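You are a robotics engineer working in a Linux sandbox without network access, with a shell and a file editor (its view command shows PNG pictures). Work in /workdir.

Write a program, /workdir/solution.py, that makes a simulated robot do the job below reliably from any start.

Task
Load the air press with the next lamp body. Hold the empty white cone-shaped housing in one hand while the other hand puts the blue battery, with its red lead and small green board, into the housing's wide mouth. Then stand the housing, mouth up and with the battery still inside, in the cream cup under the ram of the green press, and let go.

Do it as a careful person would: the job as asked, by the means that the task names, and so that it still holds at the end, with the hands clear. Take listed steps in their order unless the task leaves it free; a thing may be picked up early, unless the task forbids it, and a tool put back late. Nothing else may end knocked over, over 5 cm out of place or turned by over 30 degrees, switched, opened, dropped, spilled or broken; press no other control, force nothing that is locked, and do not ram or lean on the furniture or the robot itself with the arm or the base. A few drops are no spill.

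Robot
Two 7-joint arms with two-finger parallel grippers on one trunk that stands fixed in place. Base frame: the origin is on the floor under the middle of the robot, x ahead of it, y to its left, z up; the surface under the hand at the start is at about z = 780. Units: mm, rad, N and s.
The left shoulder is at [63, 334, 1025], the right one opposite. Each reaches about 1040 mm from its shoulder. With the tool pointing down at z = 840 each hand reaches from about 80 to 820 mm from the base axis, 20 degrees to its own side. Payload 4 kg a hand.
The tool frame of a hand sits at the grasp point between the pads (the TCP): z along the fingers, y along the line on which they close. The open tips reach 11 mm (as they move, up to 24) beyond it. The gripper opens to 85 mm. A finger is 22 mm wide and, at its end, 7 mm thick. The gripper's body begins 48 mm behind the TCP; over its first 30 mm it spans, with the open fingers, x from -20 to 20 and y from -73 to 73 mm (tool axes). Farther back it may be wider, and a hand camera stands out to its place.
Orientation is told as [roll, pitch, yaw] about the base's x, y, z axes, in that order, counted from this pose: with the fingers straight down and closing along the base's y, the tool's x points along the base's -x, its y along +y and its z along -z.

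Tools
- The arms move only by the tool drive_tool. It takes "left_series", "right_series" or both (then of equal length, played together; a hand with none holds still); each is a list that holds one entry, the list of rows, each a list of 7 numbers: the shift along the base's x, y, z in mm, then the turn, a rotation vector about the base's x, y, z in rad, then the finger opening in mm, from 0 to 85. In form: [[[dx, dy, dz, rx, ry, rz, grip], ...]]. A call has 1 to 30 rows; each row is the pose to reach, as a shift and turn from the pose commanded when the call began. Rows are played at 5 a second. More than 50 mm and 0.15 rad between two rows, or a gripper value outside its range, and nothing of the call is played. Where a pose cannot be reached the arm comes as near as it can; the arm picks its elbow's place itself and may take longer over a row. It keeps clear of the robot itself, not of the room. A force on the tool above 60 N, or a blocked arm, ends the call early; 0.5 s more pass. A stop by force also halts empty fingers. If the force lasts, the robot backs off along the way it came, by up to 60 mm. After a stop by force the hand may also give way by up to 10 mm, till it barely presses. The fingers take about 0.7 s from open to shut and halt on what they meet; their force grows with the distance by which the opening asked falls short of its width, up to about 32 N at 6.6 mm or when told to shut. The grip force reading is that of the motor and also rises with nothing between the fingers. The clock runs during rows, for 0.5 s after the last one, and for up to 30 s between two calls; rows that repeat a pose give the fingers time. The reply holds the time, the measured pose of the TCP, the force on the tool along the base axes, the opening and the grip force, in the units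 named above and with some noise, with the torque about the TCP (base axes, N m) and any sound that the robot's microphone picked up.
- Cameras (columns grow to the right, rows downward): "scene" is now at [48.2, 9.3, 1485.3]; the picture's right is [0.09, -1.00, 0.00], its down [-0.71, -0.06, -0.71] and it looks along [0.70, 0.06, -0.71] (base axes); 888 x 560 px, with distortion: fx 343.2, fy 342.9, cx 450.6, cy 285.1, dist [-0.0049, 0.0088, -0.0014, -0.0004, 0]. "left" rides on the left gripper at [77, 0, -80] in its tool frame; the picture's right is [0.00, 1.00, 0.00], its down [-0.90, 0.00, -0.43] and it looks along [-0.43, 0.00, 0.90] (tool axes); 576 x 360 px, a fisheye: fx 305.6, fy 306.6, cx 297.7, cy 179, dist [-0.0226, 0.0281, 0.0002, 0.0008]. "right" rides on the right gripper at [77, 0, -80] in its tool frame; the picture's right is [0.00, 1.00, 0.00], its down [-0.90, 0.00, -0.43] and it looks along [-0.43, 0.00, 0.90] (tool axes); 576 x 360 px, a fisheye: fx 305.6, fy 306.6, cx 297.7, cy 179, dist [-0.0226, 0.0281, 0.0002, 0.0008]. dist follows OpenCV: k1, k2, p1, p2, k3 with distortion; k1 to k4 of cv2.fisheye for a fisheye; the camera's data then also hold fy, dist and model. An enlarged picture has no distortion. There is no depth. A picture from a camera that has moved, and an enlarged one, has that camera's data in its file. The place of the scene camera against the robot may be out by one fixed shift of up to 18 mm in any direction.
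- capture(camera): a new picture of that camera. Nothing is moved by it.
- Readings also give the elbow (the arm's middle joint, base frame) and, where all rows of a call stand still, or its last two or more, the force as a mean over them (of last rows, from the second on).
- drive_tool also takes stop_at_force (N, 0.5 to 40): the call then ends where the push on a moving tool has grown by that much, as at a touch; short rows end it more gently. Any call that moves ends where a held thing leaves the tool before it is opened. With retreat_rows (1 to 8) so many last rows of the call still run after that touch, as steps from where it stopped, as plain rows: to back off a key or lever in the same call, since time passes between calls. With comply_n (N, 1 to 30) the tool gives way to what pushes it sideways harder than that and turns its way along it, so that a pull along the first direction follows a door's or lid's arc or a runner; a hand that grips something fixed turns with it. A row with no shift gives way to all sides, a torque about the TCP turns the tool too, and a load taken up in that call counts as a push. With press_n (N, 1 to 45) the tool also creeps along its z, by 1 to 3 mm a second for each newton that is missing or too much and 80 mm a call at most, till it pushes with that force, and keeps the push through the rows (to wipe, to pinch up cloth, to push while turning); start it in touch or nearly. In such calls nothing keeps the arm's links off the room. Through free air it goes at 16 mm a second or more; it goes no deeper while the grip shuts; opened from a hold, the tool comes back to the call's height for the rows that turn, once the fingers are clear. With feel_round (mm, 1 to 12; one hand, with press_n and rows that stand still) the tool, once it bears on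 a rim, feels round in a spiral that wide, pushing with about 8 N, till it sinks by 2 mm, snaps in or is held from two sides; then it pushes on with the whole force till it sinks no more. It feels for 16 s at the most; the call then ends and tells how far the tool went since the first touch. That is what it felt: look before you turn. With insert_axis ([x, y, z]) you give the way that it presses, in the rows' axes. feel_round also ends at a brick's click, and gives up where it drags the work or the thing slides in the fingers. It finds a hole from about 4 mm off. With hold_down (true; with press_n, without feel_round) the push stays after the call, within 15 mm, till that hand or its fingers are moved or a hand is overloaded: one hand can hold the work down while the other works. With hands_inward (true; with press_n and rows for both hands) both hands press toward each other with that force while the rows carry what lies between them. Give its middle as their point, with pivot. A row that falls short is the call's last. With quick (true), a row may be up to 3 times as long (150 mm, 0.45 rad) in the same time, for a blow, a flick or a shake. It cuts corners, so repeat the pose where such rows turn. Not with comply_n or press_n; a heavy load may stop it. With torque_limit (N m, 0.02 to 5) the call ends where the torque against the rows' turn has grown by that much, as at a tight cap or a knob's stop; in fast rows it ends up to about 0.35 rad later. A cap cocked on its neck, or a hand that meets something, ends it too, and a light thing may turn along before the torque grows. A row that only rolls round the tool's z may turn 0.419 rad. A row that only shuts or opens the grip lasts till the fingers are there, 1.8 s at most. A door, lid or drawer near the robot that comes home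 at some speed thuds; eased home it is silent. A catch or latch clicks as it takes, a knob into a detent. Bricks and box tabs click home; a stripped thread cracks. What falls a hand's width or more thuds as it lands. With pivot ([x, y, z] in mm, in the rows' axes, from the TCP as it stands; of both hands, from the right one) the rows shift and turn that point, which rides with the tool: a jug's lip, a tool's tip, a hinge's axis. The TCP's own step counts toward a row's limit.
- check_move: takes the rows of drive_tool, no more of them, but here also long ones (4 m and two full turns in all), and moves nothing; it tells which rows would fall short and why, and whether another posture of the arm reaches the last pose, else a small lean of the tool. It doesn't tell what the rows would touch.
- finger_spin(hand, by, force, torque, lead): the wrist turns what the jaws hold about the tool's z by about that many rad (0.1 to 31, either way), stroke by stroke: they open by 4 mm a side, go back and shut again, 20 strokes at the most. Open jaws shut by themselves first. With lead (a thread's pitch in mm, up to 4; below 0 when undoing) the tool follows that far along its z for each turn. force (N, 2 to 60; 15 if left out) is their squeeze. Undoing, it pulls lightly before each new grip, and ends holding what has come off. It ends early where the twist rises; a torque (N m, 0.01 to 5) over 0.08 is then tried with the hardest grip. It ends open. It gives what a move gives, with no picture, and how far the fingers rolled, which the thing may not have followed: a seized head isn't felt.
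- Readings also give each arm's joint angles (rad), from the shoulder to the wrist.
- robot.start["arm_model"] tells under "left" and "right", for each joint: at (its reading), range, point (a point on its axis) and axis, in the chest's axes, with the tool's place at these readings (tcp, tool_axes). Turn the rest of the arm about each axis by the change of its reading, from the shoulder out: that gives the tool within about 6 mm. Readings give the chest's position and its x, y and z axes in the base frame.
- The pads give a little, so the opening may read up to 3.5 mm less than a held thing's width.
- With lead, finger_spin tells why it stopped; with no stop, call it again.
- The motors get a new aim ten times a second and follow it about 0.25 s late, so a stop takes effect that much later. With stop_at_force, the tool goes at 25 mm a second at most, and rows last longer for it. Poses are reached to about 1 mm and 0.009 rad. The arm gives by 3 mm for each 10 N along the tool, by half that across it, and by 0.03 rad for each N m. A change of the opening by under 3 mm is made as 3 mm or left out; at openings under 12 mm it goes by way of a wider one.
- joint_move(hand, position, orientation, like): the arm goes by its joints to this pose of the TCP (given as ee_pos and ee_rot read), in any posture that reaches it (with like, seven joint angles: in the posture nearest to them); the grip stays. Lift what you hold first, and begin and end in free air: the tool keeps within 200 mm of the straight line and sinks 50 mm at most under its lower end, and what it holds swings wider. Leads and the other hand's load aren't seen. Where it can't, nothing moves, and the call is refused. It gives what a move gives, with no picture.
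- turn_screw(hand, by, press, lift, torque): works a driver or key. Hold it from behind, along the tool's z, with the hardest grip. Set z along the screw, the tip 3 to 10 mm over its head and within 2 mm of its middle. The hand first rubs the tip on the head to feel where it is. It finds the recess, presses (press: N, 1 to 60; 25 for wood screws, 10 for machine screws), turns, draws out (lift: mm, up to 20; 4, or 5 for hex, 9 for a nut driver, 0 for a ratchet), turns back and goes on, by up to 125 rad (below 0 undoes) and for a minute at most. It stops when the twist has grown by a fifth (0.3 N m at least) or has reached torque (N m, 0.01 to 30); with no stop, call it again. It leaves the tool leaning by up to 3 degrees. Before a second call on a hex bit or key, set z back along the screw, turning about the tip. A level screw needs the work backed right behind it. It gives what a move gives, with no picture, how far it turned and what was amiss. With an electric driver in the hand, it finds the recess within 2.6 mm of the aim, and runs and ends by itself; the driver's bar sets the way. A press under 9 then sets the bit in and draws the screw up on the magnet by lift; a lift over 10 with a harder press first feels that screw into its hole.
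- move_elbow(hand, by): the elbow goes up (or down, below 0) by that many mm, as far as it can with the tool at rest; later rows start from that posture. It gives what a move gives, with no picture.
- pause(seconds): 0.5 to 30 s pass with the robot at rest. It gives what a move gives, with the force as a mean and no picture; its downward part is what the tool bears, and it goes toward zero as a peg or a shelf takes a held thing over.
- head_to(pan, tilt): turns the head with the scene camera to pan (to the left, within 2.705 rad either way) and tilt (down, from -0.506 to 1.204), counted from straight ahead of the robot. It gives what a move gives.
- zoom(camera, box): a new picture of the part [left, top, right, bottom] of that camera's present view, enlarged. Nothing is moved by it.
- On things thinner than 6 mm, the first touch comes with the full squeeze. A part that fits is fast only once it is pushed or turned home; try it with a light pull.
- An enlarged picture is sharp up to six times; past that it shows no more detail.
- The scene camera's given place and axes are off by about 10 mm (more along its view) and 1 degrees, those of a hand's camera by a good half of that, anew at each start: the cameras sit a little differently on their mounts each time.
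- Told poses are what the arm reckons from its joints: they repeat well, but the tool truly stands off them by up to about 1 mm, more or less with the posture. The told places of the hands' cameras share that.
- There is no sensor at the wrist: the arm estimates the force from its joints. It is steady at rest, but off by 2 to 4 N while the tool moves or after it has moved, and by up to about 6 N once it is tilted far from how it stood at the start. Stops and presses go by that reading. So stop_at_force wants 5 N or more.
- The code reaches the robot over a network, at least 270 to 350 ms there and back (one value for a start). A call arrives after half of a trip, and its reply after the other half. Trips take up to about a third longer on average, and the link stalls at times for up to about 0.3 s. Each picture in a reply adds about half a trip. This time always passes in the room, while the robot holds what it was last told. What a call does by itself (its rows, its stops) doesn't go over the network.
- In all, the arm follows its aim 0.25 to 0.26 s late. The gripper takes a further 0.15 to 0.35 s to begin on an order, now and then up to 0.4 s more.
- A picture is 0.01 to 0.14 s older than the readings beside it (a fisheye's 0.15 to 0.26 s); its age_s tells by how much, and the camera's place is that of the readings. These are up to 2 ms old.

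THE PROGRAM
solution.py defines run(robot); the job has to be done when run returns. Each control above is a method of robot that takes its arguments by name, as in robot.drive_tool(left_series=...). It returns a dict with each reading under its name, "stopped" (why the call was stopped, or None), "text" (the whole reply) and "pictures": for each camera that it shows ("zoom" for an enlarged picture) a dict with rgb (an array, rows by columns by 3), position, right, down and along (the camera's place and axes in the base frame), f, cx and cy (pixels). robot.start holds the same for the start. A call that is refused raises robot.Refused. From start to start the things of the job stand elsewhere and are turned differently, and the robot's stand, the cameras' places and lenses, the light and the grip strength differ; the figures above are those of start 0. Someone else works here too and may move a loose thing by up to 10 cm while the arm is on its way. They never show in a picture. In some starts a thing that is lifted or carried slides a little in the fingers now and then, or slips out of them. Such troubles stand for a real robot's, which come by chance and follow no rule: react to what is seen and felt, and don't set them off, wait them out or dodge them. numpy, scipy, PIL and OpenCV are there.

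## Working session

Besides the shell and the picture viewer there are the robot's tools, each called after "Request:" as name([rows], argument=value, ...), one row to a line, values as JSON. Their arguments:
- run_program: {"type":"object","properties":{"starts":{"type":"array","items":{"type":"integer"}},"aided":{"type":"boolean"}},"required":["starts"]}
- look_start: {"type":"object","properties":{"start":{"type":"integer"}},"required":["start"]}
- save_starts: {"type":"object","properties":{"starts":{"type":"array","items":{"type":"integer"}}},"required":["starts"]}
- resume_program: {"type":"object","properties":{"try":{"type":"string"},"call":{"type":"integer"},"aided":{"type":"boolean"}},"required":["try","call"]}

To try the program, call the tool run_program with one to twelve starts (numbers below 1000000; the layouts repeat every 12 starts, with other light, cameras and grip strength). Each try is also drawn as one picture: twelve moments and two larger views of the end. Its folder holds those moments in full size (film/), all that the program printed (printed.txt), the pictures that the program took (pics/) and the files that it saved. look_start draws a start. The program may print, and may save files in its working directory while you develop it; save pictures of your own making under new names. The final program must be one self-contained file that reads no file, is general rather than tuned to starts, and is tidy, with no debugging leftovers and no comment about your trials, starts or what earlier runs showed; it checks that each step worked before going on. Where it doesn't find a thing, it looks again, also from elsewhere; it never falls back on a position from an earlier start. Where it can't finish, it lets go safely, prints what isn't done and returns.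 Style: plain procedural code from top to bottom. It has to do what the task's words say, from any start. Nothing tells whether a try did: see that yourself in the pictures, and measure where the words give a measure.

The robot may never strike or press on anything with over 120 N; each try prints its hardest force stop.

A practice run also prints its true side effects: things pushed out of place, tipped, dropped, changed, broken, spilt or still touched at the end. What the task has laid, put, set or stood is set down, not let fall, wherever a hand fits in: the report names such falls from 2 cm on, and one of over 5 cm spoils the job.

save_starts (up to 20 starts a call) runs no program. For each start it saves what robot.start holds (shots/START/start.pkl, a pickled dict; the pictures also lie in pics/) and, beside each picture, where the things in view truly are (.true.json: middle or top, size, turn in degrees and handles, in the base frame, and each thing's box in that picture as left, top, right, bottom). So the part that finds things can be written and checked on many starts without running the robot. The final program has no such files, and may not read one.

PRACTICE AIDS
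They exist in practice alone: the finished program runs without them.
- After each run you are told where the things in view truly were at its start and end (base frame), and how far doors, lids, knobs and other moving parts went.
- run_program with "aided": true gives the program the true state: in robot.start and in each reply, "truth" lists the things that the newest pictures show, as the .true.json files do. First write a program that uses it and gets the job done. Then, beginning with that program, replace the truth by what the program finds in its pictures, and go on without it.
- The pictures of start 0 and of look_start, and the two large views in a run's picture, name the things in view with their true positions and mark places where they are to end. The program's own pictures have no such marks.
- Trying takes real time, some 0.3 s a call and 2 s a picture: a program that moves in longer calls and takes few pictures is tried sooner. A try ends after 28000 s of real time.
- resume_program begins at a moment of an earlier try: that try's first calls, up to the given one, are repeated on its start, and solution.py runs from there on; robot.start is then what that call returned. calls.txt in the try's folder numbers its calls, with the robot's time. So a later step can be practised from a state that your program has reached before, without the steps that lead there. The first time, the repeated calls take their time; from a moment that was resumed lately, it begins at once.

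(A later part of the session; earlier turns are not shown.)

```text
truly, at the end (base frame, mm): fitted housing middle [726.0, -296.0, 907.0], turned -137.0 degrees; battery middle [721.0, -297.0, 909.0], turned -164.0 degrees; press nest top [726.0, -296.0, 871.0], turned -78.0 degrees; battery lead middle [706.0, -304.0, 946.0], turned to 0.0 degrees (shut 0.0, open 110.0); driver board middle [707.0, -301.0, 928.0], turned to 0.2 degrees (shut 0.0, open 170.0); battery lead middle [715.0, -305.0, 949.0], turned to 0.8 degrees (shut 0.0, open 110.0); battery lead middle [724.0, -302.0, 949.0], turned to -0.5 degrees (shut 0.0, open 110.0); battery lead middle [725.0, -298.0, 945.0], turned to 0.7 degrees (shut 0.0, open 110.0); thin nylon block middle [655.0, -278.0, 840.0], turned -78.0 degrees; press ram middle [726.0, -296.0, 1079.0], slid to 0.0 (shut 0.0, open 105.0); green press button middle [646.0, -191.0, 857.0], slid to -0.0 (shut 0.0, open 5.0); air hose middle [783.0, -266.0, 913.0]; thick nylon block middle [783.0, -266.0, 848.0], turned -78.0 degrees; red air valve lever middle [855.0, -530.0, 885.0], turned to 0.0 degrees (shut 0.0, open 90.0)
truly, parts that move: press ram slides from 0 (shut) to 105 (open) mm: 0 at the start, 0 to 0 on the way, 0 at the end; driver board turns from 0 (shut) to 170 (open) degrees: 0 at the start, 0 to 0.2 on the way, 0.2 at the end; green press button slides from 0 (shut) to 5 (open) mm: -0 at the start, -0 to -0 on the way, -0 at the end; red air valve lever turns from 0 (shut) to 90 (open) degrees: 0 at the start, 0 to 0 on the way, 0 at the end; battery lead turns from 0 (shut) to 110 (open) degrees: -0 at the start, -0 to -0 on the way, -0 at the end; battery lead turns from 0 (shut) to 110 (open) degrees: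 0.2 at the start, 0.2 to 0.2 on the way, 0.2 at the end; battery lead turns from 0 (shut) to 110 (open) degrees: 0.3 at the start, 0.3 to 0.3 on the way, 0.3 at the end; battery lead turns from 0 (shut) to 110 (open) degrees: 0 at the start, 0 to 0 on the way, 0 at the end
  0 967] -> [450.5, -0.4, 965.8] w 18.5 34.5  
       58.5 fit [451.0, 1.0, 846.0] y-73.0 t2 bat [450.0, -3.0, 928.0] y-97.0 t0
       None fit [451.0, 1.0, 846.0] y-73.0 t2 bat [450.0, -3.0, 928.0] y-97.0 t0
       None fit [451.0, 1.0, 846.0] y-73.0 t2 bat [450.0, -3.0, 928.0] y-97.0 t0
left [452.   4. 966.] -> [450.8, 4.4, 966.6] w 18.5 34.4  
       60.9 fit [451.0, 1.0, 846.0] y-73.0 t2 bat [451.0, 2.0, 929.0] y-97.0 t0
left [452.   4. 886.] -> [451.3, 2.9, 888.1] w 18.5 35.2 stopped in row 11 (left hand): the force on the tool changed by as much as was asked; the commanded pose now lies on the row's line, as far along as the tool got 
       65.5 fit [451.0, 1.0, 845.0] y-73.0 t2 bat [451.0, 0.0, 850.0] y-97.0 t0
left grip 23 22.8 0.1 None
       67.3 fit [451.0, 1.0, 844.0] y-73.0 t2 bat [451.0, -1.0, 848.0] y-98.0 t4
left [452.   3. 948.] -> [451.9, 3.9, 948.1] w 22.8 0.1  
       69.0 fit [451.0, 1.0, 844.0] y-73.0 t2 bat [451.0, -2.0, 848.0] y-98.0 t5
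left [ 450  250 1050] -> [450.2, 249.5, 1049.7] w 22.8 0.0  
       71.4 fit [451.0, 1.0, 844.0] y-73.0 t2 bat [451.0, -3.0, 847.0] y-98.0 t7
       None fit [451.0, 1.0, 844.0] y-73.0 t2 bat [451.0, -3.0, 847.0] y-98.0 t7
right [500 -80 981] -> [500.3, -80.4, 981.4] w 62.8 21.3  
       73.8 fit [502.0, -79.0, 955.0] y-87.0 t2 bat [501.0, -84.0, 958.0] y-113.0 t8
right [ 623. -334.  981.] -> [622.2, -334.0, 980.9] w 62.8 22.1  
       77.0 fit [625.0, -334.0, 955.0] y-136.0 t2 bat [621.0, -336.0, 958.0] y-162.0 t9
       None fit [625.0, -334.0, 954.0] y-136.0 t2 bat [621.0, -336.0, 957.0] y-162.0 t9
right [ 723. -296.  981.] -> [723.4, -295.1, 981.1] w 62.8 22.4  
       79.7 fit [726.0, -295.0, 955.0] y-136.0 t2 bat [722.0, -298.0, 958.0] y-162.0 t8
       None fit [726.0, -296.0, 955.0] y-136.0 t2 bat [722.0, -298.0, 958.0] y-162.0 t8
right [ 723. -296.  921.] -> [723.5, -296.0, 933.7] w 62.8 22.3 stopped in row 13 (right hand): the force on the tool changed by as much as was asked; the commanded pose now lies on the row's line, as far along as the tool got 
       83.5 fit [726.0, -296.0, 908.0] y-136.0 t1 bat [722.0, -299.0, 911.0] y-162.0 t8
right grip 85 85.2 0.0 None
       85.1 fit [726.0, -296.0, 907.0] y-137.0 t0 bat [721.0, -297.0, 909.0] y-164.0 t9
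right [ 629. -330.  953.] -> [629.2, -330.8, 954.1] w 85.2 0.1  
       87.1 fit [726.0, -296.0, 907.0] y-137.0 t0 bat [721.0, -297.0, 909.0] y-164.0 t9
       None fit [726.0, -296.0, 907.0] y-137.0 t0 bat [721.0, -297.0, 909.0] y-164.0 t9

start 4: the program ran to its end; ended at 88 s after 45 calls; force stops 0; side effects: none; picture: runs/006_start4/film.png
truly, at the start (base frame, mm): fitted housing middle [530.0, -100.0, 816.0], turned -90.0 degrees; battery middle [700.0, 100.0, 812.0], turned -90.0 degrees; press nest top [776.0, -346.0, 871.0], turned -78.0 degrees; driver board middle [700.0, 88.0, 834.0], turned to 0.0 degrees (shut 0.0, open 170.0); press ram middle [776.0, -346.0, 1079.0], slid to 0.0 (shut 0.0, open 105.0)
truly, at the end (base frame, mm): fitted housing middle [776.0, -346.0, 907.0], turned -127.0 degrees; battery middle [771.0, -348.0, 909.0], turned -158.0 degrees; press nest top [776.0, -346.0, 871.0], turned -78.0 degrees; battery lead middle [757.0, -356.0, 946.0], turned to -0.1 degrees (shut 0.0, open 110.0); driver board middle [758.0, -353.0, 928.0], turned to 0.3 degrees (shut 0.0, open 170.0); battery lead middle [766.0, -356.0, 949.0], turned to 0.9 degrees (shut 0.0, open 110.0); battery lead middle [775.0, -352.0, 949.0], turned to -0.5 degrees (shut 0.0, open 110.0); battery lead middle [775.0, -348.0, 945.0], turned to 0.9 degrees (shut 0.0, open 110.0); thin nylon block middle [705.0, -328.0, 840.0], turned -78.0 degrees; press ram middle [776.0, -346.0, 1079.0], slid to 0.0 (shut 0.0, open 105.0); green press button middle [696.0, -241.0, 857.0], slid to -0.0 (shut 0.0, open 5.0); air hose middle [833.0, -316.0, 913.0]; thick nylon block middle [833.0, -316.0, 848.0], turned -78.0 degrees; red air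 valve lever middle [905.0, -580.0, 885.0], turned to 0.0 degrees (shut 0.0, open 90.0)
truly, parts that move: driver board turns from 0 (shut) to 170 (open) degrees: 0 at the start, 0 to 0.3 on the way, 0.3 at the end; press ram slides from 0 (shut) to 105 (open) mm: 0 at the start, 0 to 0 on the way, 0 at the end; green press button slides from 0 (shut) to 5 (open) mm: -0 at the start, -0 to -0 on the way, -0 at the end; red air valve lever turns from 0 (shut) to 90 (open) degrees: 0 at the start, 0 to 0 on the way, 0 at the end; battery lead turns from 0 (shut) to 110 (open) degrees: 0.3 at the start, 0.3 to 0.3 on the way, 0.3 at the end; battery lead turns from 0 (shut) to 110 (open) degrees: -0 at the start, -0 to -0 on the way, -0 at the end; battery lead turns from 0 (shut) to 110 (open) degrees: 0.2 at the start, 0.2 to 0.2 on the way, 0.2 at the end; battery lead turns from 0 (shut) to 110 (open) degrees: 0 at the start, 0 to 0 on the way, 0 at the end
0] y-90.0 t1
left [480  80 967] -> [480.1, 80.0, 967.4] w 18.4 38.6  
       57.7 fit [450.0, 0.0, 845.0] y-64.0 t0 bat [479.0, 76.0, 930.0] y-97.0 t1
left [450   0 967] -> [450.4, -0.3, 966.6] w 18.4 39.2  
       59.1 fit [450.0, 0.0, 845.0] y-64.0 t0 bat [450.0, -4.0, 929.0] y-97.0 t0
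       None fit [450.0, 0.0, 845.0] y-64.0 t0 bat [450.0, -4.0, 929.0] y-97.0 t0
       None fit [450.0, 0.0, 845.0] y-64.0 t0 bat [450.0, -4.0, 929.0] y-97.0 t0
left [450.   4. 967.] -> [450.7, 4.1, 968.0] w 18.4 39.0  
       61.6 fit [450.0, 0.0, 845.0] y-64.0 t0 bat [450.0, 0.0, 930.0] y-97.0 t0
left [450.   4. 885.] -> [450.9, 2.8, 886.5] w 18.4 38.4  
       65.8 fit [450.0, -1.0, 843.0] y-64.0 t0 bat [450.0, -1.0, 849.0] y-97.0 t0
left grip 23 22.4 0.1 None
       67.2 fit [450.0, 0.0, 845.0] y-64.0 t0 bat [450.0, 0.0, 848.0] y-97.0 t0
left [451.   4. 944.] -> [450.2, 3.4, 944.8] w 22.8 0.0  
       69.0 fit [450.0, 0.0, 845.0] y-64.0 t0 bat [450.0, 0.0, 848.0] y-96.0 t0
left [ 450  250 1050] -> [450.3, 250.3, 1050.2] w 22.8 0.1  
       71.4 fit [450.0, 0.0, 845.0] y-64.0 t0 bat [450.0, -1.0, 848.0] y-96.0 t1
       None fit [450.0, 0.0, 845.0] y-64.0 t0 bat [450.0, -1.0, 848.0] y-96.0 t1
right [500 -80 981] -> [500.5, -80.8, 981.6] w 62.9 21.2  
       73.9 fit [501.0, -81.0, 954.0] y-78.0 t0 bat [501.0, -81.0, 958.0] y-110.0 t1
right [ 673. -384.  981.] -> [672.2, -383.6, 980.8] w 62.9 21.4  
       77.5 fit [672.0, -384.0, 953.0] y-127.0 t0 bat [672.0, -384.0, 957.0] y-159.0 t1
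       None fit [673.0, -384.0, 954.0] y-127.0 t0 bat [672.0, -384.0, 957.0] y-159.0 t1
right [ 775. -346.  981.] -> [775.6, -344.6, 980.0] w 62.9 21.6  
       80.0 fit [776.0, -345.0, 953.0] y-127.0 t0 bat [775.0, -345.0, 956.0] y-159.0 t1
       None fit [776.0, -345.0, 953.0] y-127.0 t0 bat [775.0, -346.0, 956.0] y-159.0 t2
right [ 775. -346.  921.] -> [775.6, -345.9, 934.7] w 62.9 21.1 stopped in row 12 (right hand): the force on the tool changed by as much as was asked; the commanded pose now lies on the row's line, as far along as the tool got 
       83.8 fit [776.0, -346.0, 907.0] y-127.0 t1 bat [775.0, -347.0, 911.0] y-159.0 t2
right grip 85 85.3 0.1 None
       85.6 fit [776.0, -346.0, 907.0] y-127.0 t0 bat [771.0, -348.0, 909.0] y-158.0 t8
right [ 681. -380.  955.] -> [680.7, -380.2, 954.7] w 85.3 0.0  
       87.7 fit [776.0, -346.0, 907.0] y-127.0 t0 bat [771.0, -348.0, 909.0] y-158.0 t8
       None fit [776.0, -346.0, 907.0] y-127.0 t0 bat [771.0, -348.0, 909.0] y-158.0 t8

start 5: the program ran to its end; ended at 92 s after 45 calls; force stops 0; side effects: none; picture: runs/006_start5/film.png
truly, at the start (base frame, mm): fitted housing middle [480.0, -50.0, 816.0], turned -90.0 degrees; battery middle [650.0, 150.0, 812.0], turned -90.0 degrees; press nest top [726.0, -296.0, 871.0], turned -78.0 degrees; driver board middle [650.0, 138.0, 834.0], turned to 0.0 degrees (shut 0.0, open 170.0); press ram middle [726.0, -296.0, 1079.0], slid to 0.0 (shut 0.0, open 105.0); green press button middle [646.0, -191.0, 857.0], slid to -0.0 (shut 0.0, open 5.0); thin nylon block middle [655.0, -278.0, 840.0], turned -78.0 degrees
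truly, at the end (base frame, mm): fitted housing middle [725.0, -296.0, 907.0], turned -136.0 degrees; battery middle [721.0, -298.0, 909.0], turned -162.0 degrees; press nest top [726.0, -296.0, 871.0], turned -78.0 degrees; battery lead middle [706.0, -305.0, 946.0], turned to 0.0 degrees (shut 0.0, open 110.0); driver board middle [707.0, -302.0, 928.0], turned to -0.2 degrees (shut 0.0, open 170.0); battery lead middle [715.0, -306.0, 949.0], turned to 0.8 degrees (shut 0.0, open 110.0); battery lead middle [724.0, -303.0, 949.0], turned to -0.1 degrees (shut 0.0, open 110.0); battery lead middle [725.0, -299.0, 946.0], turned to 0.7 degrees (shut 0.0, open 110.0); thin nylon block middle [655.0, -278.0, 840.0], turned -78.0 degrees; press ram middle [726.0, -296.0, 1079.0], slid to 0.0 (shut 0.0, open 105.0); green press button middle [646.0, -191.0, 857.0], slid to -0.0 (shut 0.0, open 5.0); air hose middle [783.0, -266.0, 913.0]; thick nylon block middle [783.0, -266.0, 848.0], turned -78.0 degrees; red air valve lever middle [855.0, -530.0, 885.0], turned to 0.0 degrees (shut 0.0, open 90.0)
truly, parts that move: driver board turns from 0 (shut) to 170 (open) degrees: 0 at the start, -0.3 to 0 on the way, -0.2 at the end; press ram slides from 0 (shut) to 105 (open) mm: 0 at the start, 0 to 0 on the way, 0 at the end; green press button slides from 0 (shut) to 5 (open) mm: -0 at the start, -0 to -0 on the way, -0 at the end; red air valve lever turns from 0 (shut) to 90 (open) degrees: 0 at the start, 0 to 0 on the way, 0 at the end; battery lead turns from 0 (shut) to 110 (open) degrees: -0 at the start, -0 to -0 on the way, -0 at the end; battery lead turns from 0 (shut) to 110 (open) degrees: 0.2 at the start, 0.2 to 0.2 on the way, 0.2 at the end; battery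 lead turns from 0 (shut) to 110 (open) degrees: 0.3 at the start, 0.3 to 0.3 on the way, 0.3 at the end; battery lead turns from 0 (shut) to 110 (open) degrees: 0 at the start, 0 to 0 on the way, 0 at the end
0] y-90.0 t1
left [480  80 967] -> [479.9, 80.6, 966.7] w 18.4 31.2  
       60.9 fit [450.0, 0.0, 845.0] y-73.0 t1 bat [480.0, 78.0, 929.0] y-97.0 t1
left [450   0 967] -> [450.0, -0.8, 967.0] w 18.4 30.3  
       62.3 fit [450.0, 0.0, 846.0] y-73.0 t1 bat [450.0, -4.0, 929.0] y-97.0 t1
       None fit [450.0, 0.0, 846.0] y-73.0 t1 bat [450.0, -4.0, 929.0] y-97.0 t1
       None fit [450.0, 0.0, 846.0] y-73.0 t1 bat [450.0, -4.0, 929.0] y-97.0 t1
left [450.   3. 967.] -> [450.1, 3.5, 967.1] w 18.4 31.3  
       65.0 fit [450.0, 0.0, 846.0] y-73.0 t1 bat [450.0, 0.0, 929.0] y-97.0 t1
left [450.   3. 886.] -> [450.2, 3.2, 886.4] w 18.4 31.0  
       69.1 fit [450.0, 0.0, 845.0] y-73.0 t1 bat [450.0, 0.0, 849.0] y-97.0 t0
left grip 23 22.4 0.0 None
       70.6 fit [450.0, 0.0, 846.0] y-73.0 t1 bat [450.0, -1.0, 849.0] y-97.0 t1
left [450.   3. 947.] -> [450.2, 3.2, 946.9] w 22.8 0.1  
       72.5 fit [450.0, 0.0, 846.0] y-73.0 t1 bat [451.0, -2.0, 849.0] y-97.0 t4
left [ 450  250 1050] -> [449.4, 250.7, 1049.6] w 22.8 0.1  
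       74.9 fit [450.0, 0.0, 845.0] y-73.0 t1 bat [451.0, -3.0, 849.0] y-98.0 t6
       None fit [450.0, 0.0, 846.0] y-73.0 t1 bat [451.0, -4.0, 849.0] y-98.0 t8
right [500 -80 981] -> [500.8, -80.0, 980.8] w 63.2 18.1  
       77.5 fit [501.0, -79.0, 953.0] y-87.0 t0 bat [501.0, -84.0, 956.0] y-112.0 t9
right [ 623. -334.  981.] -> [621.6, -333.8, 981.3] w 63.2 17.6  
       80.8 fit [622.0, -333.0, 954.0] y-136.0 t0 bat [619.0, -336.0, 957.0] y-161.0 t9
       None fit [623.0, -333.0, 953.0] y-136.0 t0 bat [619.0, -336.0, 957.0] y-161.0 t9
right [ 725. -297.  981.] -> [725.7, -296.0, 980.6] w 63.2 17.7  
       83.3 fit [726.0, -296.0, 953.0] y-136.0 t0 bat [723.0, -298.0, 956.0] y-161.0 t9
       None fit [726.0, -295.0, 953.0] y-136.0 t0 bat [722.0, -298.0, 956.0] y-161.0 t9
right [ 725. -297.  921.] -> [724.5, -296.8, 934.9] w 63.2 17.2 stopped in row 12 (right hand): the force on the tool changed by as much as was asked; the commanded pose now lies on the row's line, as far along as the tool got 
       87.0 fit [725.0, -296.0, 907.0] y-136.0 t0 bat [721.0, -299.0, 910.0] y-161.0 t9
right grip 85 85.3 0.0 None
       88.9 fit [725.0, -296.0, 907.0] y-136.0 t0 bat [721.0, -298.0, 909.0] y-162.0 t9
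right [ 631. -331.  955.] -> [630.3, -331.1, 955.5] w 85.3 0.0  
       90.9 fit [725.0, -296.0, 907.0] y-136.0 t0 bat [721.0, -298.0, 909.0] y-162.0 t9
       None fit [725.0, -296.0, 907.0] y-136.0 t0 bat [721.0, -298.0, 909.0] y-162.0 t9

start 6: the program ran to its end; ended at 91 s after 45 calls; force stops 0; side effects: none; picture: runs/006_start6/film.png
truly, at the start (base frame, mm): fitted housing middle [480.0, -50.0, 816.0], turned -90.0 degrees; battery middle [650.0, 150.0, 812.0], turned -90.0 degrees; press nest top [726.0, -296.0, 871.0], turned -78.0 degrees; press ram middle [726.0, -296.0, 1079.0], slid to 0.0 (shut 0.0, open 105.0); green press button middle [646.0, -191.0, 857.0], slid to -0.0 (shut 0.0, open 5.0); driver board middle [650.0, 138.0, 834.0], turned to 0.0 degrees (shut 0.0, open 170.0); thin nylon block middle [655.0, -278.0, 840.0], turned -78.0 degrees; air hose middle [783.0, -266.0, 913.0]; thick nylon block middle [783.0, -266.0, 848.0], turned -78.0 degrees
truly, at the end (base frame, mm): fitted housing middle [726.0, -296.0, 907.0], turned -136.0 degrees; battery middle [722.0, -297.0, 909.0], turned -164.0 degrees; press nest top [726.0, -296.0, 871.0], turned -78.0 degrees; battery lead middle [706.0, -304.0, 946.0], turned to 0.0 degrees (shut 0.0, open 110.0); driver board middle [707.0, -302.0, 928.0], turned to 0.2 degrees (shut 0.0, open 170.0); battery lead middle [715.0, -305.0, 949.0], turned to 0.8 degrees (shut 0.0, open 110.0); battery lead middle [724.0, -302.0, 949.0], turned to -0.6 degrees (shut 0.0, open 110.0); battery lead middle [725.0, -299.0, 945.0], turned to 0.7 degrees (shut 0.0, open 110.0); thin nylon block middle [655.0, -278.0, 840.0], turned -78.0 degrees; press ram middle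 [726.0, -296.0, 1079.0], slid to 0.0 (shut 0.0, open 105.0); green press button middle [646.0, -191.0, 857.0], slid to -0.0 (shut 0.0, open 5.0); air hose middle [783.0, -266.0, 913.0]; thick nylon block middle [783.0, -266.0, 848.0], turned -78.0 degrees; red air valve lever middle [855.0, -530.0, 885.0], turned to 0.0 degrees (shut 0.0, open 90.0)
truly, parts that move: press ram slides from 0 (shut) to 105 (open) mm: 0 at the start, 0 to 0 on the way, 0 at the end; green press button slides from 0 (shut) to 5 (open) mm: -0 at the start, -0 to -0 on the way, -0 at the end; driver board turns from 0 (shut) to 170 (open) degrees: 0 at the start, 0 to 0.2 on the way, 0.2 at the end; red air valve lever turns from 0 (shut) to 90 (open) degrees: 0 at the start, 0 to 0 on the way, 0 at the end; battery lead turns from 0 (shut) to 110 (open) degrees: -0 at the start, -0 to -0 on the way, -0 at the end; battery lead turns from 0 (shut) to 110 (open) degrees: 0.2 at the start, 0.2 to 0.2 on the way, 0.2 at the end; battery lead turns from 0 (shut) to 110 (open) degrees: 0.3 at the start, 0.3 to 0.3 on the way, 0.3 at the end; battery lead turns from 0 (shut) to 110 (open) degrees: 0 at the start, 0 to 0 on the way, 0 at the end
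.0] y-90.0 t0
left [480  80 967] -> [480.7, 80.7, 967.0] w 18.4 32.7  
       58.4 fit [450.0, 0.0, 845.0] y-73.0 t0 bat [481.0, 77.0, 929.0] y-97.0 t0
left [450   0 967] -> [450.3, 0.2, 966.4] w 18.4 33.4  
       59.9 fit [450.0, 0.0, 846.0] y-73.0 t0 bat [450.0, -3.0, 928.0] y-97.0 t0
       None fit [450.0, 0.0, 846.0] y-73.0 t0 bat [450.0, -3.0, 928.0] y-97.0 t0
       None fit [450.0, 0.0, 846.0] y-73.0 t0 bat [450.0, -3.0, 929.0] y-97.0 t0
left [450.   3. 966.] -> [450.1, 2.4, 967.3] w 18.4 33.4  
       62.8 fit [450.0, 0.0, 846.0] y-73.0 t0 bat [450.0, 0.0, 929.0] y-97.0 t0
left [450.   3. 886.] -> [450.3, 3.4, 886.2] w 18.4 32.7  
       67.0 fit [450.0, 0.0, 845.0] y-73.0 t0 bat [450.0, 0.0, 848.0] y-97.0 t0
left grip 23 22.4 0.0 None
       68.8 fit [450.0, 0.0, 845.0] y-73.0 t0 bat [450.0, -1.0, 849.0] y-97.0 t2
left [450.   3. 945.] -> [450.2, 3.1, 945.2] w 22.8 0.2  
       70.7 fit [450.0, 0.0, 845.0] y-73.0 t0 bat [451.0, -2.0, 849.0] y-98.0 t5
left [ 450  250 1050] -> [450.1, 251.0, 1050.7] w 22.8 0.0  
       73.2 fit [450.0, 0.0, 845.0] y-73.0 t0 bat [450.0, -3.0, 849.0] y-98.0 t7
       None fit [450.0, 0.0, 846.0] y-73.0 t0 bat [451.0, -4.0, 849.0] y-98.0 t9
right [500 -80 981] -> [500.7, -80.0, 982.3] w 63.2 19.6  
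       75.8 fit [501.0, -79.0, 955.0] y-86.0 t1 bat [500.0, -83.0, 958.0] y-112.0 t8
right [ 623. -334.  981.] -> [622.0, -333.8, 980.2] w 63.2 19.4  
       79.3 fit [623.0, -333.0, 953.0] y-136.0 t1 bat [619.0, -336.0, 956.0] y-162.0 t8
       None fit [623.0, -333.0, 953.0] y-136.0 t1 bat [619.0, -335.0, 956.0] y-162.0 t8
right [ 725. -297.  980.] -> [725.3, -296.0, 980.7] w 63.2 19.1  
       82.0 fit [726.0, -295.0, 954.0] y-136.0 t1 bat [722.0, -298.0, 957.0] y-162.0 t9
       None fit [727.0, -295.0, 954.0] y-136.0 t1 bat [723.0, -297.0, 957.0] y-162.0 t9
right [ 725. -297.  920.] -> [725.1, -296.8, 934.1] w 63.2 18.9 stopped in row 12 (right hand): the force on the tool changed by as much as was asked; the commanded pose now lies on the row's line, as far along as the tool got 
       86.0 fit [726.0, -296.0, 907.0] y-136.0 t1 bat [722.0, -298.0, 910.0] y-162.0 t9
right grip 85 85.2 0.1 None
       87.7 fit [726.0, -296.0, 907.0] y-136.0 t0 bat [722.0, -297.0, 909.0] y-164.0 t9
right [ 631. -331.  954.] -> [631.2, -331.4, 954.4] w 85.2 0.0  
       89.8 fit [726.0, -296.0, 907.0] y-136.0 t0 bat [722.0, -297.0, 909.0] y-164.0 t9
       None fit [726.0, -296.0, 907.0] y-136.0 t0 bat [722.0, -297.0, 909.0] y-164.0 t9

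start 7: the program ran to its end; ended at 94 s after 45 calls; force stops 0; side effects: none; picture: runs/006_start7/film.png
truly, at the start (base frame, mm): fitted housing middle [530.0, -150.0, 816.0], turned -90.0 degrees; battery middle [700.0, 50.0, 812.0], turned -90.0 degrees; press nest top [776.0, -396.0, 871.0], turned -78.0 degrees; driver board middle [700.0, 38.0, 834.0], turned to 0.0 degrees (shut 0.0, open 170.0); green press button middle [696.0, -291.0, 857.0], slid to -0.0 (shut 0.0, open 5.0); press ram middle [776.0, -396.0, 1079.0], slid to 0.0 (shut 0.0, open 105.0)
truly, at the end (base frame, mm): fitted housing middle [776.0, -396.0, 907.0], turned -124.0 degrees; battery middle [771.0, -398.0, 909.0], turned -158.0 degrees; press nest top [776.0, -396.0, 871.0], turned -78.0 degrees; battery lead middle [756.0, -406.0, 946.0], turned to 0.0 degrees (shut 0.0, open 110.0); driver board middle [758.0, -403.0, 928.0], turned to 0.1 degrees (shut 0.0, open 170.0); battery lead middle [766.0, -406.0, 949.0], turned to 0.9 degrees (shut 0.0, open 110.0); battery lead middle [774.0, -402.0, 949.0], turned to -0.1 degrees (shut 0.0, open 110.0); battery lead middle [775.0, -398.0, 946.0], turned to 0.8 degrees (shut 0.0, open 110.0); thin nylon block middle [705.0, -378.0, 840.0], turned -78.0 degrees; press ram middle [776.0, -396.0, 1079.0], slid to 0.0 (shut 0.0, open 105.0); green press button middle [696.0, -291.0, 857.0], slid to -0.0 (shut 0.0, open 5.0); air hose middle [833.0, -366.0, 913.0]; thick nylon block middle [833.0, -366.0, 848.0], turned -78.0 degrees; red air valve lever middle [905.0, -630.0, 885.0], turned to 0.0 degrees (shut 0.0, open 90.0)
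truly, parts that move: driver board turns from 0 (shut) to 170 (open) degrees: 0 at the start, -0.2 to 0.1 on the way, 0.1 at the end; green press button slides from 0 (shut) to 5 (open) mm: -0 at the start, -0 to -0 on the way, -0 at the end; press ram slides from 0 (shut) to 105 (open) mm: 0 at the start, 0 to 0 on the way, 0 at the end; red air valve lever turns from 0 (shut) to 90 (open) degrees: 0 at the start, 0 to 0 on the way, 0 at the end; battery lead turns from 0 (shut) to 110 (open) degrees: 0.3 at the start, 0.3 to 0.3 on the way, 0.3 at the end; battery lead turns from 0 (shut) to 110 (open) degrees: 0.2 at the start, 0.2 to 0.2 on the way, 0.2 at the end; battery lead turns from 0 (shut) to 110 (open) degrees: -0 at the start, -0 to -0 on the way, -0 at the end; battery lead turns from 0 (shut) to 110 (open) degrees: 0 at the start, 0 to 0 on the way, 0 at the end
3.0] y-90.0 t1
left [480  80 967] -> [480.5, 80.2, 967.4] w 18.4 40.3  
       61.4 fit [450.0, 1.0, 846.0] y-61.0 t1 bat [480.0, 77.0, 930.0] y-97.0 t1
left [450   0 967] -> [450.7, -0.0, 966.5] w 18.4 41.0  
       62.9 fit [450.0, 1.0, 846.0] y-61.0 t1 bat [450.0, -3.0, 929.0] y-97.0 t1
       None fit [450.0, 1.0, 846.0] y-61.0 t1 bat [450.0, -3.0, 929.0] y-97.0 t1
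       None fit [450.0, 1.0, 846.0] y-61.0 t1 bat [450.0, -3.0, 929.0] y-97.0 t1
left [451.   4. 966.] -> [449.8, 3.8, 966.2] w 18.4 40.4  
       65.5 fit [450.0, 1.0, 846.0] y-61.0 t1 bat [450.0, 0.0, 929.0] y-97.0 t1
left [451.   4. 886.] -> [450.4, 3.6, 886.3] w 18.4 41.0  
       69.5 fit [450.0, 1.0, 845.0] y-61.0 t1 bat [450.0, 1.0, 849.0] y-97.0 t1
left grip 23 22.3 0.1 None
       71.6 fit [450.0, 1.0, 846.0] y-61.0 t1 bat [450.0, 0.0, 849.0] y-97.0 t2
left [450.   4. 947.] -> [451.0, 4.1, 946.0] w 22.8 0.0  
       73.4 fit [450.0, 1.0, 846.0] y-61.0 t1 bat [450.0, 0.0, 849.0] y-97.0 t3
left [ 450  250 1050] -> [449.9, 250.0, 1049.9] w 22.8 0.1  
       75.8 fit [450.0, 1.0, 846.0] y-61.0 t1 bat [450.0, -1.0, 849.0] y-96.0 t5
       None fit [450.0, 1.0, 846.0] y-61.0 t1 bat [450.0, -1.0, 849.0] y-96.0 t5
right [500 -80 981] -> [500.5, -79.0, 980.2] w 62.8 22.6  
       79.1 fit [501.0, -78.0, 953.0] y-76.0 t1 bat [499.0, -82.0, 957.0] y-110.0 t7
right [ 673. -434.  981.] -> [672.2, -434.0, 981.3] w 62.8 22.4  
       83.3 fit [673.0, -434.0, 954.0] y-125.0 t0 bat [669.0, -435.0, 957.0] y-159.0 t9
       None fit [673.0, -434.0, 955.0] y-125.0 t0 bat [668.0, -435.0, 958.0] y-159.0 t9
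right [ 775. -396.  981.] -> [775.6, -395.7, 980.7] w 62.8 22.8  
       85.9 fit [776.0, -396.0, 954.0] y-124.0 t1 bat [772.0, -397.0, 957.0] y-159.0 t9
       None fit [776.0, -396.0, 955.0] y-125.0 t1 bat [771.0, -397.0, 958.0] y-159.0 t9
right [ 775. -396.  921.] -> [775.0, -396.4, 934.6] w 62.8 22.5 stopped in row 11 (right hand): the force on the tool changed by as much as was asked; the commanded pose now lies on the row's line, as far along as the tool got 
       89.6 fit [776.0, -396.0, 907.0] y-125.0 t1 bat [771.0, -397.0, 911.0] y-158.0 t9
right grip 85 85.1 0.1 None
       91.2 fit [776.0, -396.0, 907.0] y-124.0 t1 bat [771.0, -398.0, 909.0] y-158.0 t9
right [ 681. -431.  954.] -> [680.4, -430.1, 954.9] w 85.1 0.1  
       93.2 fit [776.0, -396.0, 907.0] y-124.0 t1 bat [771.0, -398.0, 909.0] y-158.0 t9
       None fit [776.0, -396.0, 907.0] y-124.0 t1 bat [771.0, -398.0, 909.0] y-158.0 t9

start 8: the program ran to its end; ended at 92 s after 45 calls; force stops 0; side effects: none; picture: runs/006_start8/film.png
truly, at the start (base frame, mm): fitted housing middle [580.0, 0.0, 816.0], turned -90.0 degrees; battery middle [750.0, 200.0, 812.0], turned -90.0 degrees; press nest top [826.0, -246.0, 871.0], turned -78.0 degrees; press ram middle [826.0, -246.0, 1079.0], slid to 0.0 (shut 0.0, open 105.0); driver board middle [750.0, 188.0, 834.0], turned to 0.0 degrees (shut 0.0, open 170.0); green press button middle [746.0, -141.0, 857.0], slid to -0.0 (shut 0.0, open 5.0); thin nylon block middle [755.0, -228.0, 840.0], turned -78.0 degrees
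truly, at the end (base frame, mm): fitted housing middle [826.0, -246.0, 907.0], turned -118.0 degrees; battery middle [822.0, -248.0, 909.0], turned -148.0 degrees; press nest top [826.0, -246.0, 871.0], turned -78.0 degrees; battery lead middle [808.0, -258.0, 946.0], turned to 0.4 degrees (shut 0.0, open 110.0); driver board middle [809.0, -255.0, 928.0], turned to -0.0 degrees (shut 0.0, open 170.0); battery lead middle [818.0, -256.0, 949.0], turned to 0.9 degrees (shut 0.0, open 110.0); battery lead middle [825.0, -252.0, 949.0], turned to 0.9 degrees (shut 0.0, open 110.0); battery lead middle [825.0, -248.0, 945.0], turned to 0.8 degrees (shut 0.0, open 110.0); thin nylon block middle [755.0, -228.0, 840.0], turned -78.0 degrees; press ram middle [826.0, -246.0, 1079.0], slid to 0.0 (shut 0.0, open 105.0); air hose middle [883.0, -216.0, 913.0]; green press button middle [746.0, -141.0, 857.0], slid to -0.0 (shut 0.0, open 5.0); thick nylon block middle [883.0, -216.0, 848.0], turned -78.0 degrees; red air valve lever middle [955.0, -480.0, 885.0], turned to 0.0 degrees (shut 0.0, open 90.0)
truly, parts that move: press ram slides from 0 (shut) to 105 (open) mm: 0 at the start, 0 to 0 on the way, 0 at the end; driver board turns from 0 (shut) to 170 (open) degrees: 0 at the start, -1.1 to 0 on the way, -0 at the end; green press button slides from 0 (shut) to 5 (open) mm: -0 at the start, -0 to -0 on the way, -0 at the end; red air valve lever turns from 0 (shut) to 90 (open) degrees: 0 at the start, 0 to 0 on the way, 0 at the end; battery lead turns from 0 (shut) to 110 (open) degrees: -0 at the start, -0 to -0 on the way, -0 at the end; battery lead turns from 0 (shut) to 110 (open) degrees: 0.2 at the start, 0.2 to 0.2 on the way, 0.2 at the end; battery lead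 turns from 0 (shut) to 110 (open) degrees: 0.3 at the start, 0.3 to 0.3 on the way, 0.3 at the end; battery lead turns from 0 (shut) to 110 (open) degrees: 0 at the start, 0 to 0 on the way, 0 at the end
.0] y-90.0 t0
left [480  80 967] -> [480.3, 80.5, 966.5] w 18.1 28.0  
       59.5 fit [450.0, 0.0, 845.0] y-56.0 t0 bat [479.0, 78.0, 931.0] y-90.0 t0
left [450   0 967] -> [449.7, 0.2, 966.3] w 18.1 27.6  
       60.9 fit [450.0, 0.0, 845.0] y-56.0 t0 bat [448.0, -2.0, 930.0] y-90.0 t1
       None fit [450.0, 0.0, 845.0] y-56.0 t0 bat [448.0, -2.0, 931.0] y-90.0 t0
       None fit [450.0, 0.0, 845.0] y-56.0 t0 bat [448.0, -2.0, 931.0] y-90.0 t0
left [452.   2. 966.] -> [451.4, 1.3, 966.4] w 18.1 27.6  
       63.9 fit [450.0, 0.0, 845.0] y-56.0 t0 bat [450.0, -1.0, 930.0] y-90.0 t0
left [452.   2. 883.] -> [452.1, 2.7, 883.8] w 18.1 28.0  
       68.1 fit [450.0, 0.0, 845.0] y-56.0 t0 bat [450.0, 0.0, 848.0] y-89.0 t0
left grip 23 22.9 0.1 None
       70.3 fit [450.0, 0.0, 845.0] y-56.0 t0 bat [450.0, 0.0, 848.0] y-88.0 t2
left [452.   3. 944.] -> [451.6, 2.9, 944.5] w 23.3 0.0  
       72.2 fit [450.0, 0.0, 845.0] y-56.0 t0 bat [448.0, -4.0, 848.0] y-87.0 t9
left [ 450  250 1050] -> [450.3, 250.0, 1049.5] w 23.3 0.1  
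       74.6 fit [450.0, 0.0, 845.0] y-56.0 t0 bat [448.0, -4.0, 848.0] y-87.0 t9
       None fit [450.0, 0.0, 845.0] y-56.0 t0 bat [448.0, -4.0, 848.0] y-87.0 t9
right [500 -80 981] -> [499.6, -80.2, 981.9] w 62.5 16.0  
       77.4 fit [500.0, -80.0, 954.0] y-70.0 t0 bat [496.0, -84.0, 957.0] y-102.0 t9
right [ 723. -284.  981.] -> [723.1, -283.9, 979.6] w 62.5 15.8  
       80.8 fit [723.0, -284.0, 951.0] y-119.0 t0 bat [719.0, -284.0, 954.0] y-150.0 t9
       None fit [723.0, -283.0, 952.0] y-119.0 t1 bat [718.0, -284.0, 955.0] y-150.0 t9
right [ 826. -247.  980.] -> [826.3, -246.2, 979.3] w 62.5 15.5  
       83.7 fit [826.0, -246.0, 951.0] y-119.0 t0 bat [822.0, -247.0, 954.0] y-150.0 t9
       None fit [826.0, -246.0, 952.0] y-119.0 t0 bat [822.0, -247.0, 955.0] y-150.0 t9
right [ 826. -247.  920.] -> [826.0, -246.3, 935.2] w 62.5 16.4 stopped in row 12 (right hand): the force on the tool changed by as much as was asked; the commanded pose now lies on the row's line, as far along as the tool got 
       87.5 fit [826.0, -246.0, 907.0] y-118.0 t0 bat [821.0, -247.0, 910.0] y-150.0 t8
right grip 85 85.1 0.1 None
       89.4 fit [826.0, -246.0, 907.0] y-118.0 t0 bat [822.0, -248.0, 909.0] y-148.0 t8
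right [ 732. -281.  955.] -> [731.5, -281.3, 955.6] w 85.1 0.0  
       91.6 fit [826.0, -246.0, 907.0] y-118.0 t0 bat [822.0, -248.0, 909.0] y-148.0 t8
       None fit [826.0, -246.0, 907.0] y-118.0 t0 bat [822.0, -248.0, 909.0] y-148.0 t8

start 9: the program ran to its end; ended at 91 s after 45 calls; force stops 0; side effects: none; picture: runs/006_start9/film.png
truly, at the start (base frame, mm): fitted housing middle [480.0, -100.0, 816.0], turned -90.0 degrees; battery middle [650.0, 100.0, 812.0], turned -90.0 degrees; press nest top [726.0, -346.0, 871.0], turned -78.0 degrees; green press button middle [646.0, -241.0, 857.0], slid to -0.0 (shut 0.0, open 5.0); press ram middle [726.0, -346.0, 1079.0], slid to 0.0 (shut 0.0, open 105.0); driver board middle [650.0, 88.0, 834.0], turned to 0.0 degrees (shut 0.0, open 170.0); thin nylon block middle [655.0, -328.0, 840.0], turned -78.0 degrees; air hose middle [783.0, -316.0, 913.0]
truly, at the end (base frame, mm): fitted housing middle [726.0, -346.0, 907.0], turned -143.0 degrees; battery middle [721.0, -346.0, 909.0], turned -173.0 degrees; press nest top [726.0, -346.0, 871.0], turned -78.0 degrees; battery lead middle [705.0, -349.0, 946.0], turned to 0.5 degrees (shut 0.0, open 110.0); driver board middle [707.0, -348.0, 928.0], turned to 0.7 degrees (shut 0.0, open 170.0); battery lead middle [714.0, -352.0, 949.0], turned to 0.9 degrees (shut 0.0, open 110.0); battery lead middle [723.0, -351.0, 949.0], turned to 0.3 degrees (shut 0.0, open 110.0); battery lead middle [725.0, -347.0, 945.0], turned to 0.7 degrees (shut 0.0, open 110.0); thin nylon block middle [655.0, -328.0, 840.0], turned -78.0 degrees; press ram middle [726.0, -346.0, 1079.0], slid to 0.0 (shut 0.0, open 105.0); green press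 button middle [646.0, -241.0, 857.0], slid to -0.0 (shut 0.0, open 5.0); air hose middle [783.0, -316.0, 913.0]; thick nylon block middle [783.0, -316.0, 848.0], turned -78.0 degrees; red air valve lever middle [855.0, -580.0, 885.0], turned to 0.0 degrees (shut 0.0, open 90.0)
truly, parts that move: green press button slides from 0 (shut) to 5 (open) mm: -0 at the start, -0 to -0 on the way, -0 at the end; press ram slides from 0 (shut) to 105 (open) mm: 0 at the start, 0 to 0 on the way, 0 at the end; driver board turns from 0 (shut) to 170 (open) degrees: 0 at the start, -0.1 to 0.7 on the way, 0.7 at the end; red air valve lever turns from 0 (shut) to 90 (open) degrees: 0 at the start, 0 to 0 on the way, 0 at the end; battery lead turns from 0 (shut) to 110 (open) degrees: 0.3 at the start, 0.3 to 0.3 on the way, 0.3 at the end; battery lead turns from 0 (shut) to 110 (open) degrees: -0 at the start, -0 to -0 on the way, -0 at the end; battery lead turns from 0 (shut) to 110 (open) degrees: 0.2 at the start, 0.2 to 0.2 on the way, 0.2 at the end; battery lead turns from 0 (shut) to 110 (open) degrees: 0.3 at the start, 0.3 to 0.3 on the way, 0.3 at the end
 y-90.0 t1
left [480  80 967] -> [480.2, 79.1, 967.2] w 18.4 35.1  
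       58.7 fit [450.0, 1.0, 847.0] y-69.0 t1 bat [480.0, 77.0, 929.0] y-97.0 t1
left [450   0 967] -> [450.8, 0.6, 966.6] w 18.4 34.8  
       60.1 fit [450.0, 1.0, 847.0] y-69.0 t1 bat [451.0, -2.0, 928.0] y-97.0 t1
       None fit [450.0, 1.0, 847.0] y-70.0 t1 bat [450.0, -2.0, 928.0] y-97.0 t1
       None fit [450.0, 1.0, 847.0] y-70.0 t1 bat [450.0, -2.0, 928.0] y-97.0 t1
left [451.   4. 967.] -> [449.8, 4.0, 966.7] w 18.4 34.9  
       62.9 fit [450.0, 1.0, 847.0] y-69.0 t1 bat [450.0, 1.0, 929.0] y-98.0 t1
left [451.   4. 888.] -> [451.0, 3.3, 889.7] w 18.4 34.5  
       66.8 fit [451.0, 1.0, 846.0] y-70.0 t1 bat [451.0, 0.0, 851.0] y-97.0 t1
left grip 23 22.3 0.0 None
       68.2 fit [450.0, 1.0, 847.0] y-69.0 t1 bat [450.0, 1.0, 850.0] y-97.0 t1
left [451.   3. 948.] -> [450.9, 3.7, 948.7] w 22.8 0.0  
       70.0 fit [450.0, 1.0, 846.0] y-70.0 t1 bat [450.0, 0.0, 849.0] y-97.0 t2
left [ 450  250 1050] -> [450.3, 249.7, 1049.8] w 22.8 0.1  
       72.4 fit [450.0, 1.0, 846.0] y-69.0 t1 bat [450.0, -2.0, 849.0] y-98.0 t5
       None fit [450.0, 1.0, 846.0] y-70.0 t1 bat [450.0, -2.0, 849.0] y-98.0 t5
right [500 -80 981] -> [500.2, -80.1, 981.5] w 63.2 17.8  
       75.6 fit [500.0, -79.0, 954.0] y-87.0 t1 bat [498.0, -84.0, 957.0] y-116.0 t9
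right [ 623. -384.  981.] -> [622.4, -383.9, 980.5] w 62.8 17.1  
       79.2 fit [623.0, -384.0, 953.0] y-138.0 t2 bat [619.0, -385.0, 955.0] y-167.0 t10
       None fit [623.0, -383.0, 953.0] y-138.0 t2 bat [618.0, -384.0, 955.0] y-167.0 t10
right [ 725. -347.  980.] -> [725.2, -347.2, 981.3] w 62.1 14.4  
       82.5 fit [724.0, -348.0, 954.0] y-144.0 t2 bat [720.0, -348.0, 956.0] y-174.0 t11
       None fit [724.0, -348.0, 954.0] y-144.0 t2 bat [720.0, -348.0, 956.0] y-174.0 t11
right [ 725. -347.  920.] -> [726.3, -346.0, 934.9] w 62.1 13.7 stopped in row 13 (right hand): the force on the tool changed by as much as was asked; the commanded pose now lies on the row's line, as far along as the tool got 
       86.3 fit [725.0, -346.0, 908.0] y-144.0 t2 bat [721.0, -347.0, 910.0] y-175.0 t11
right grip 85 85.1 0.1 None
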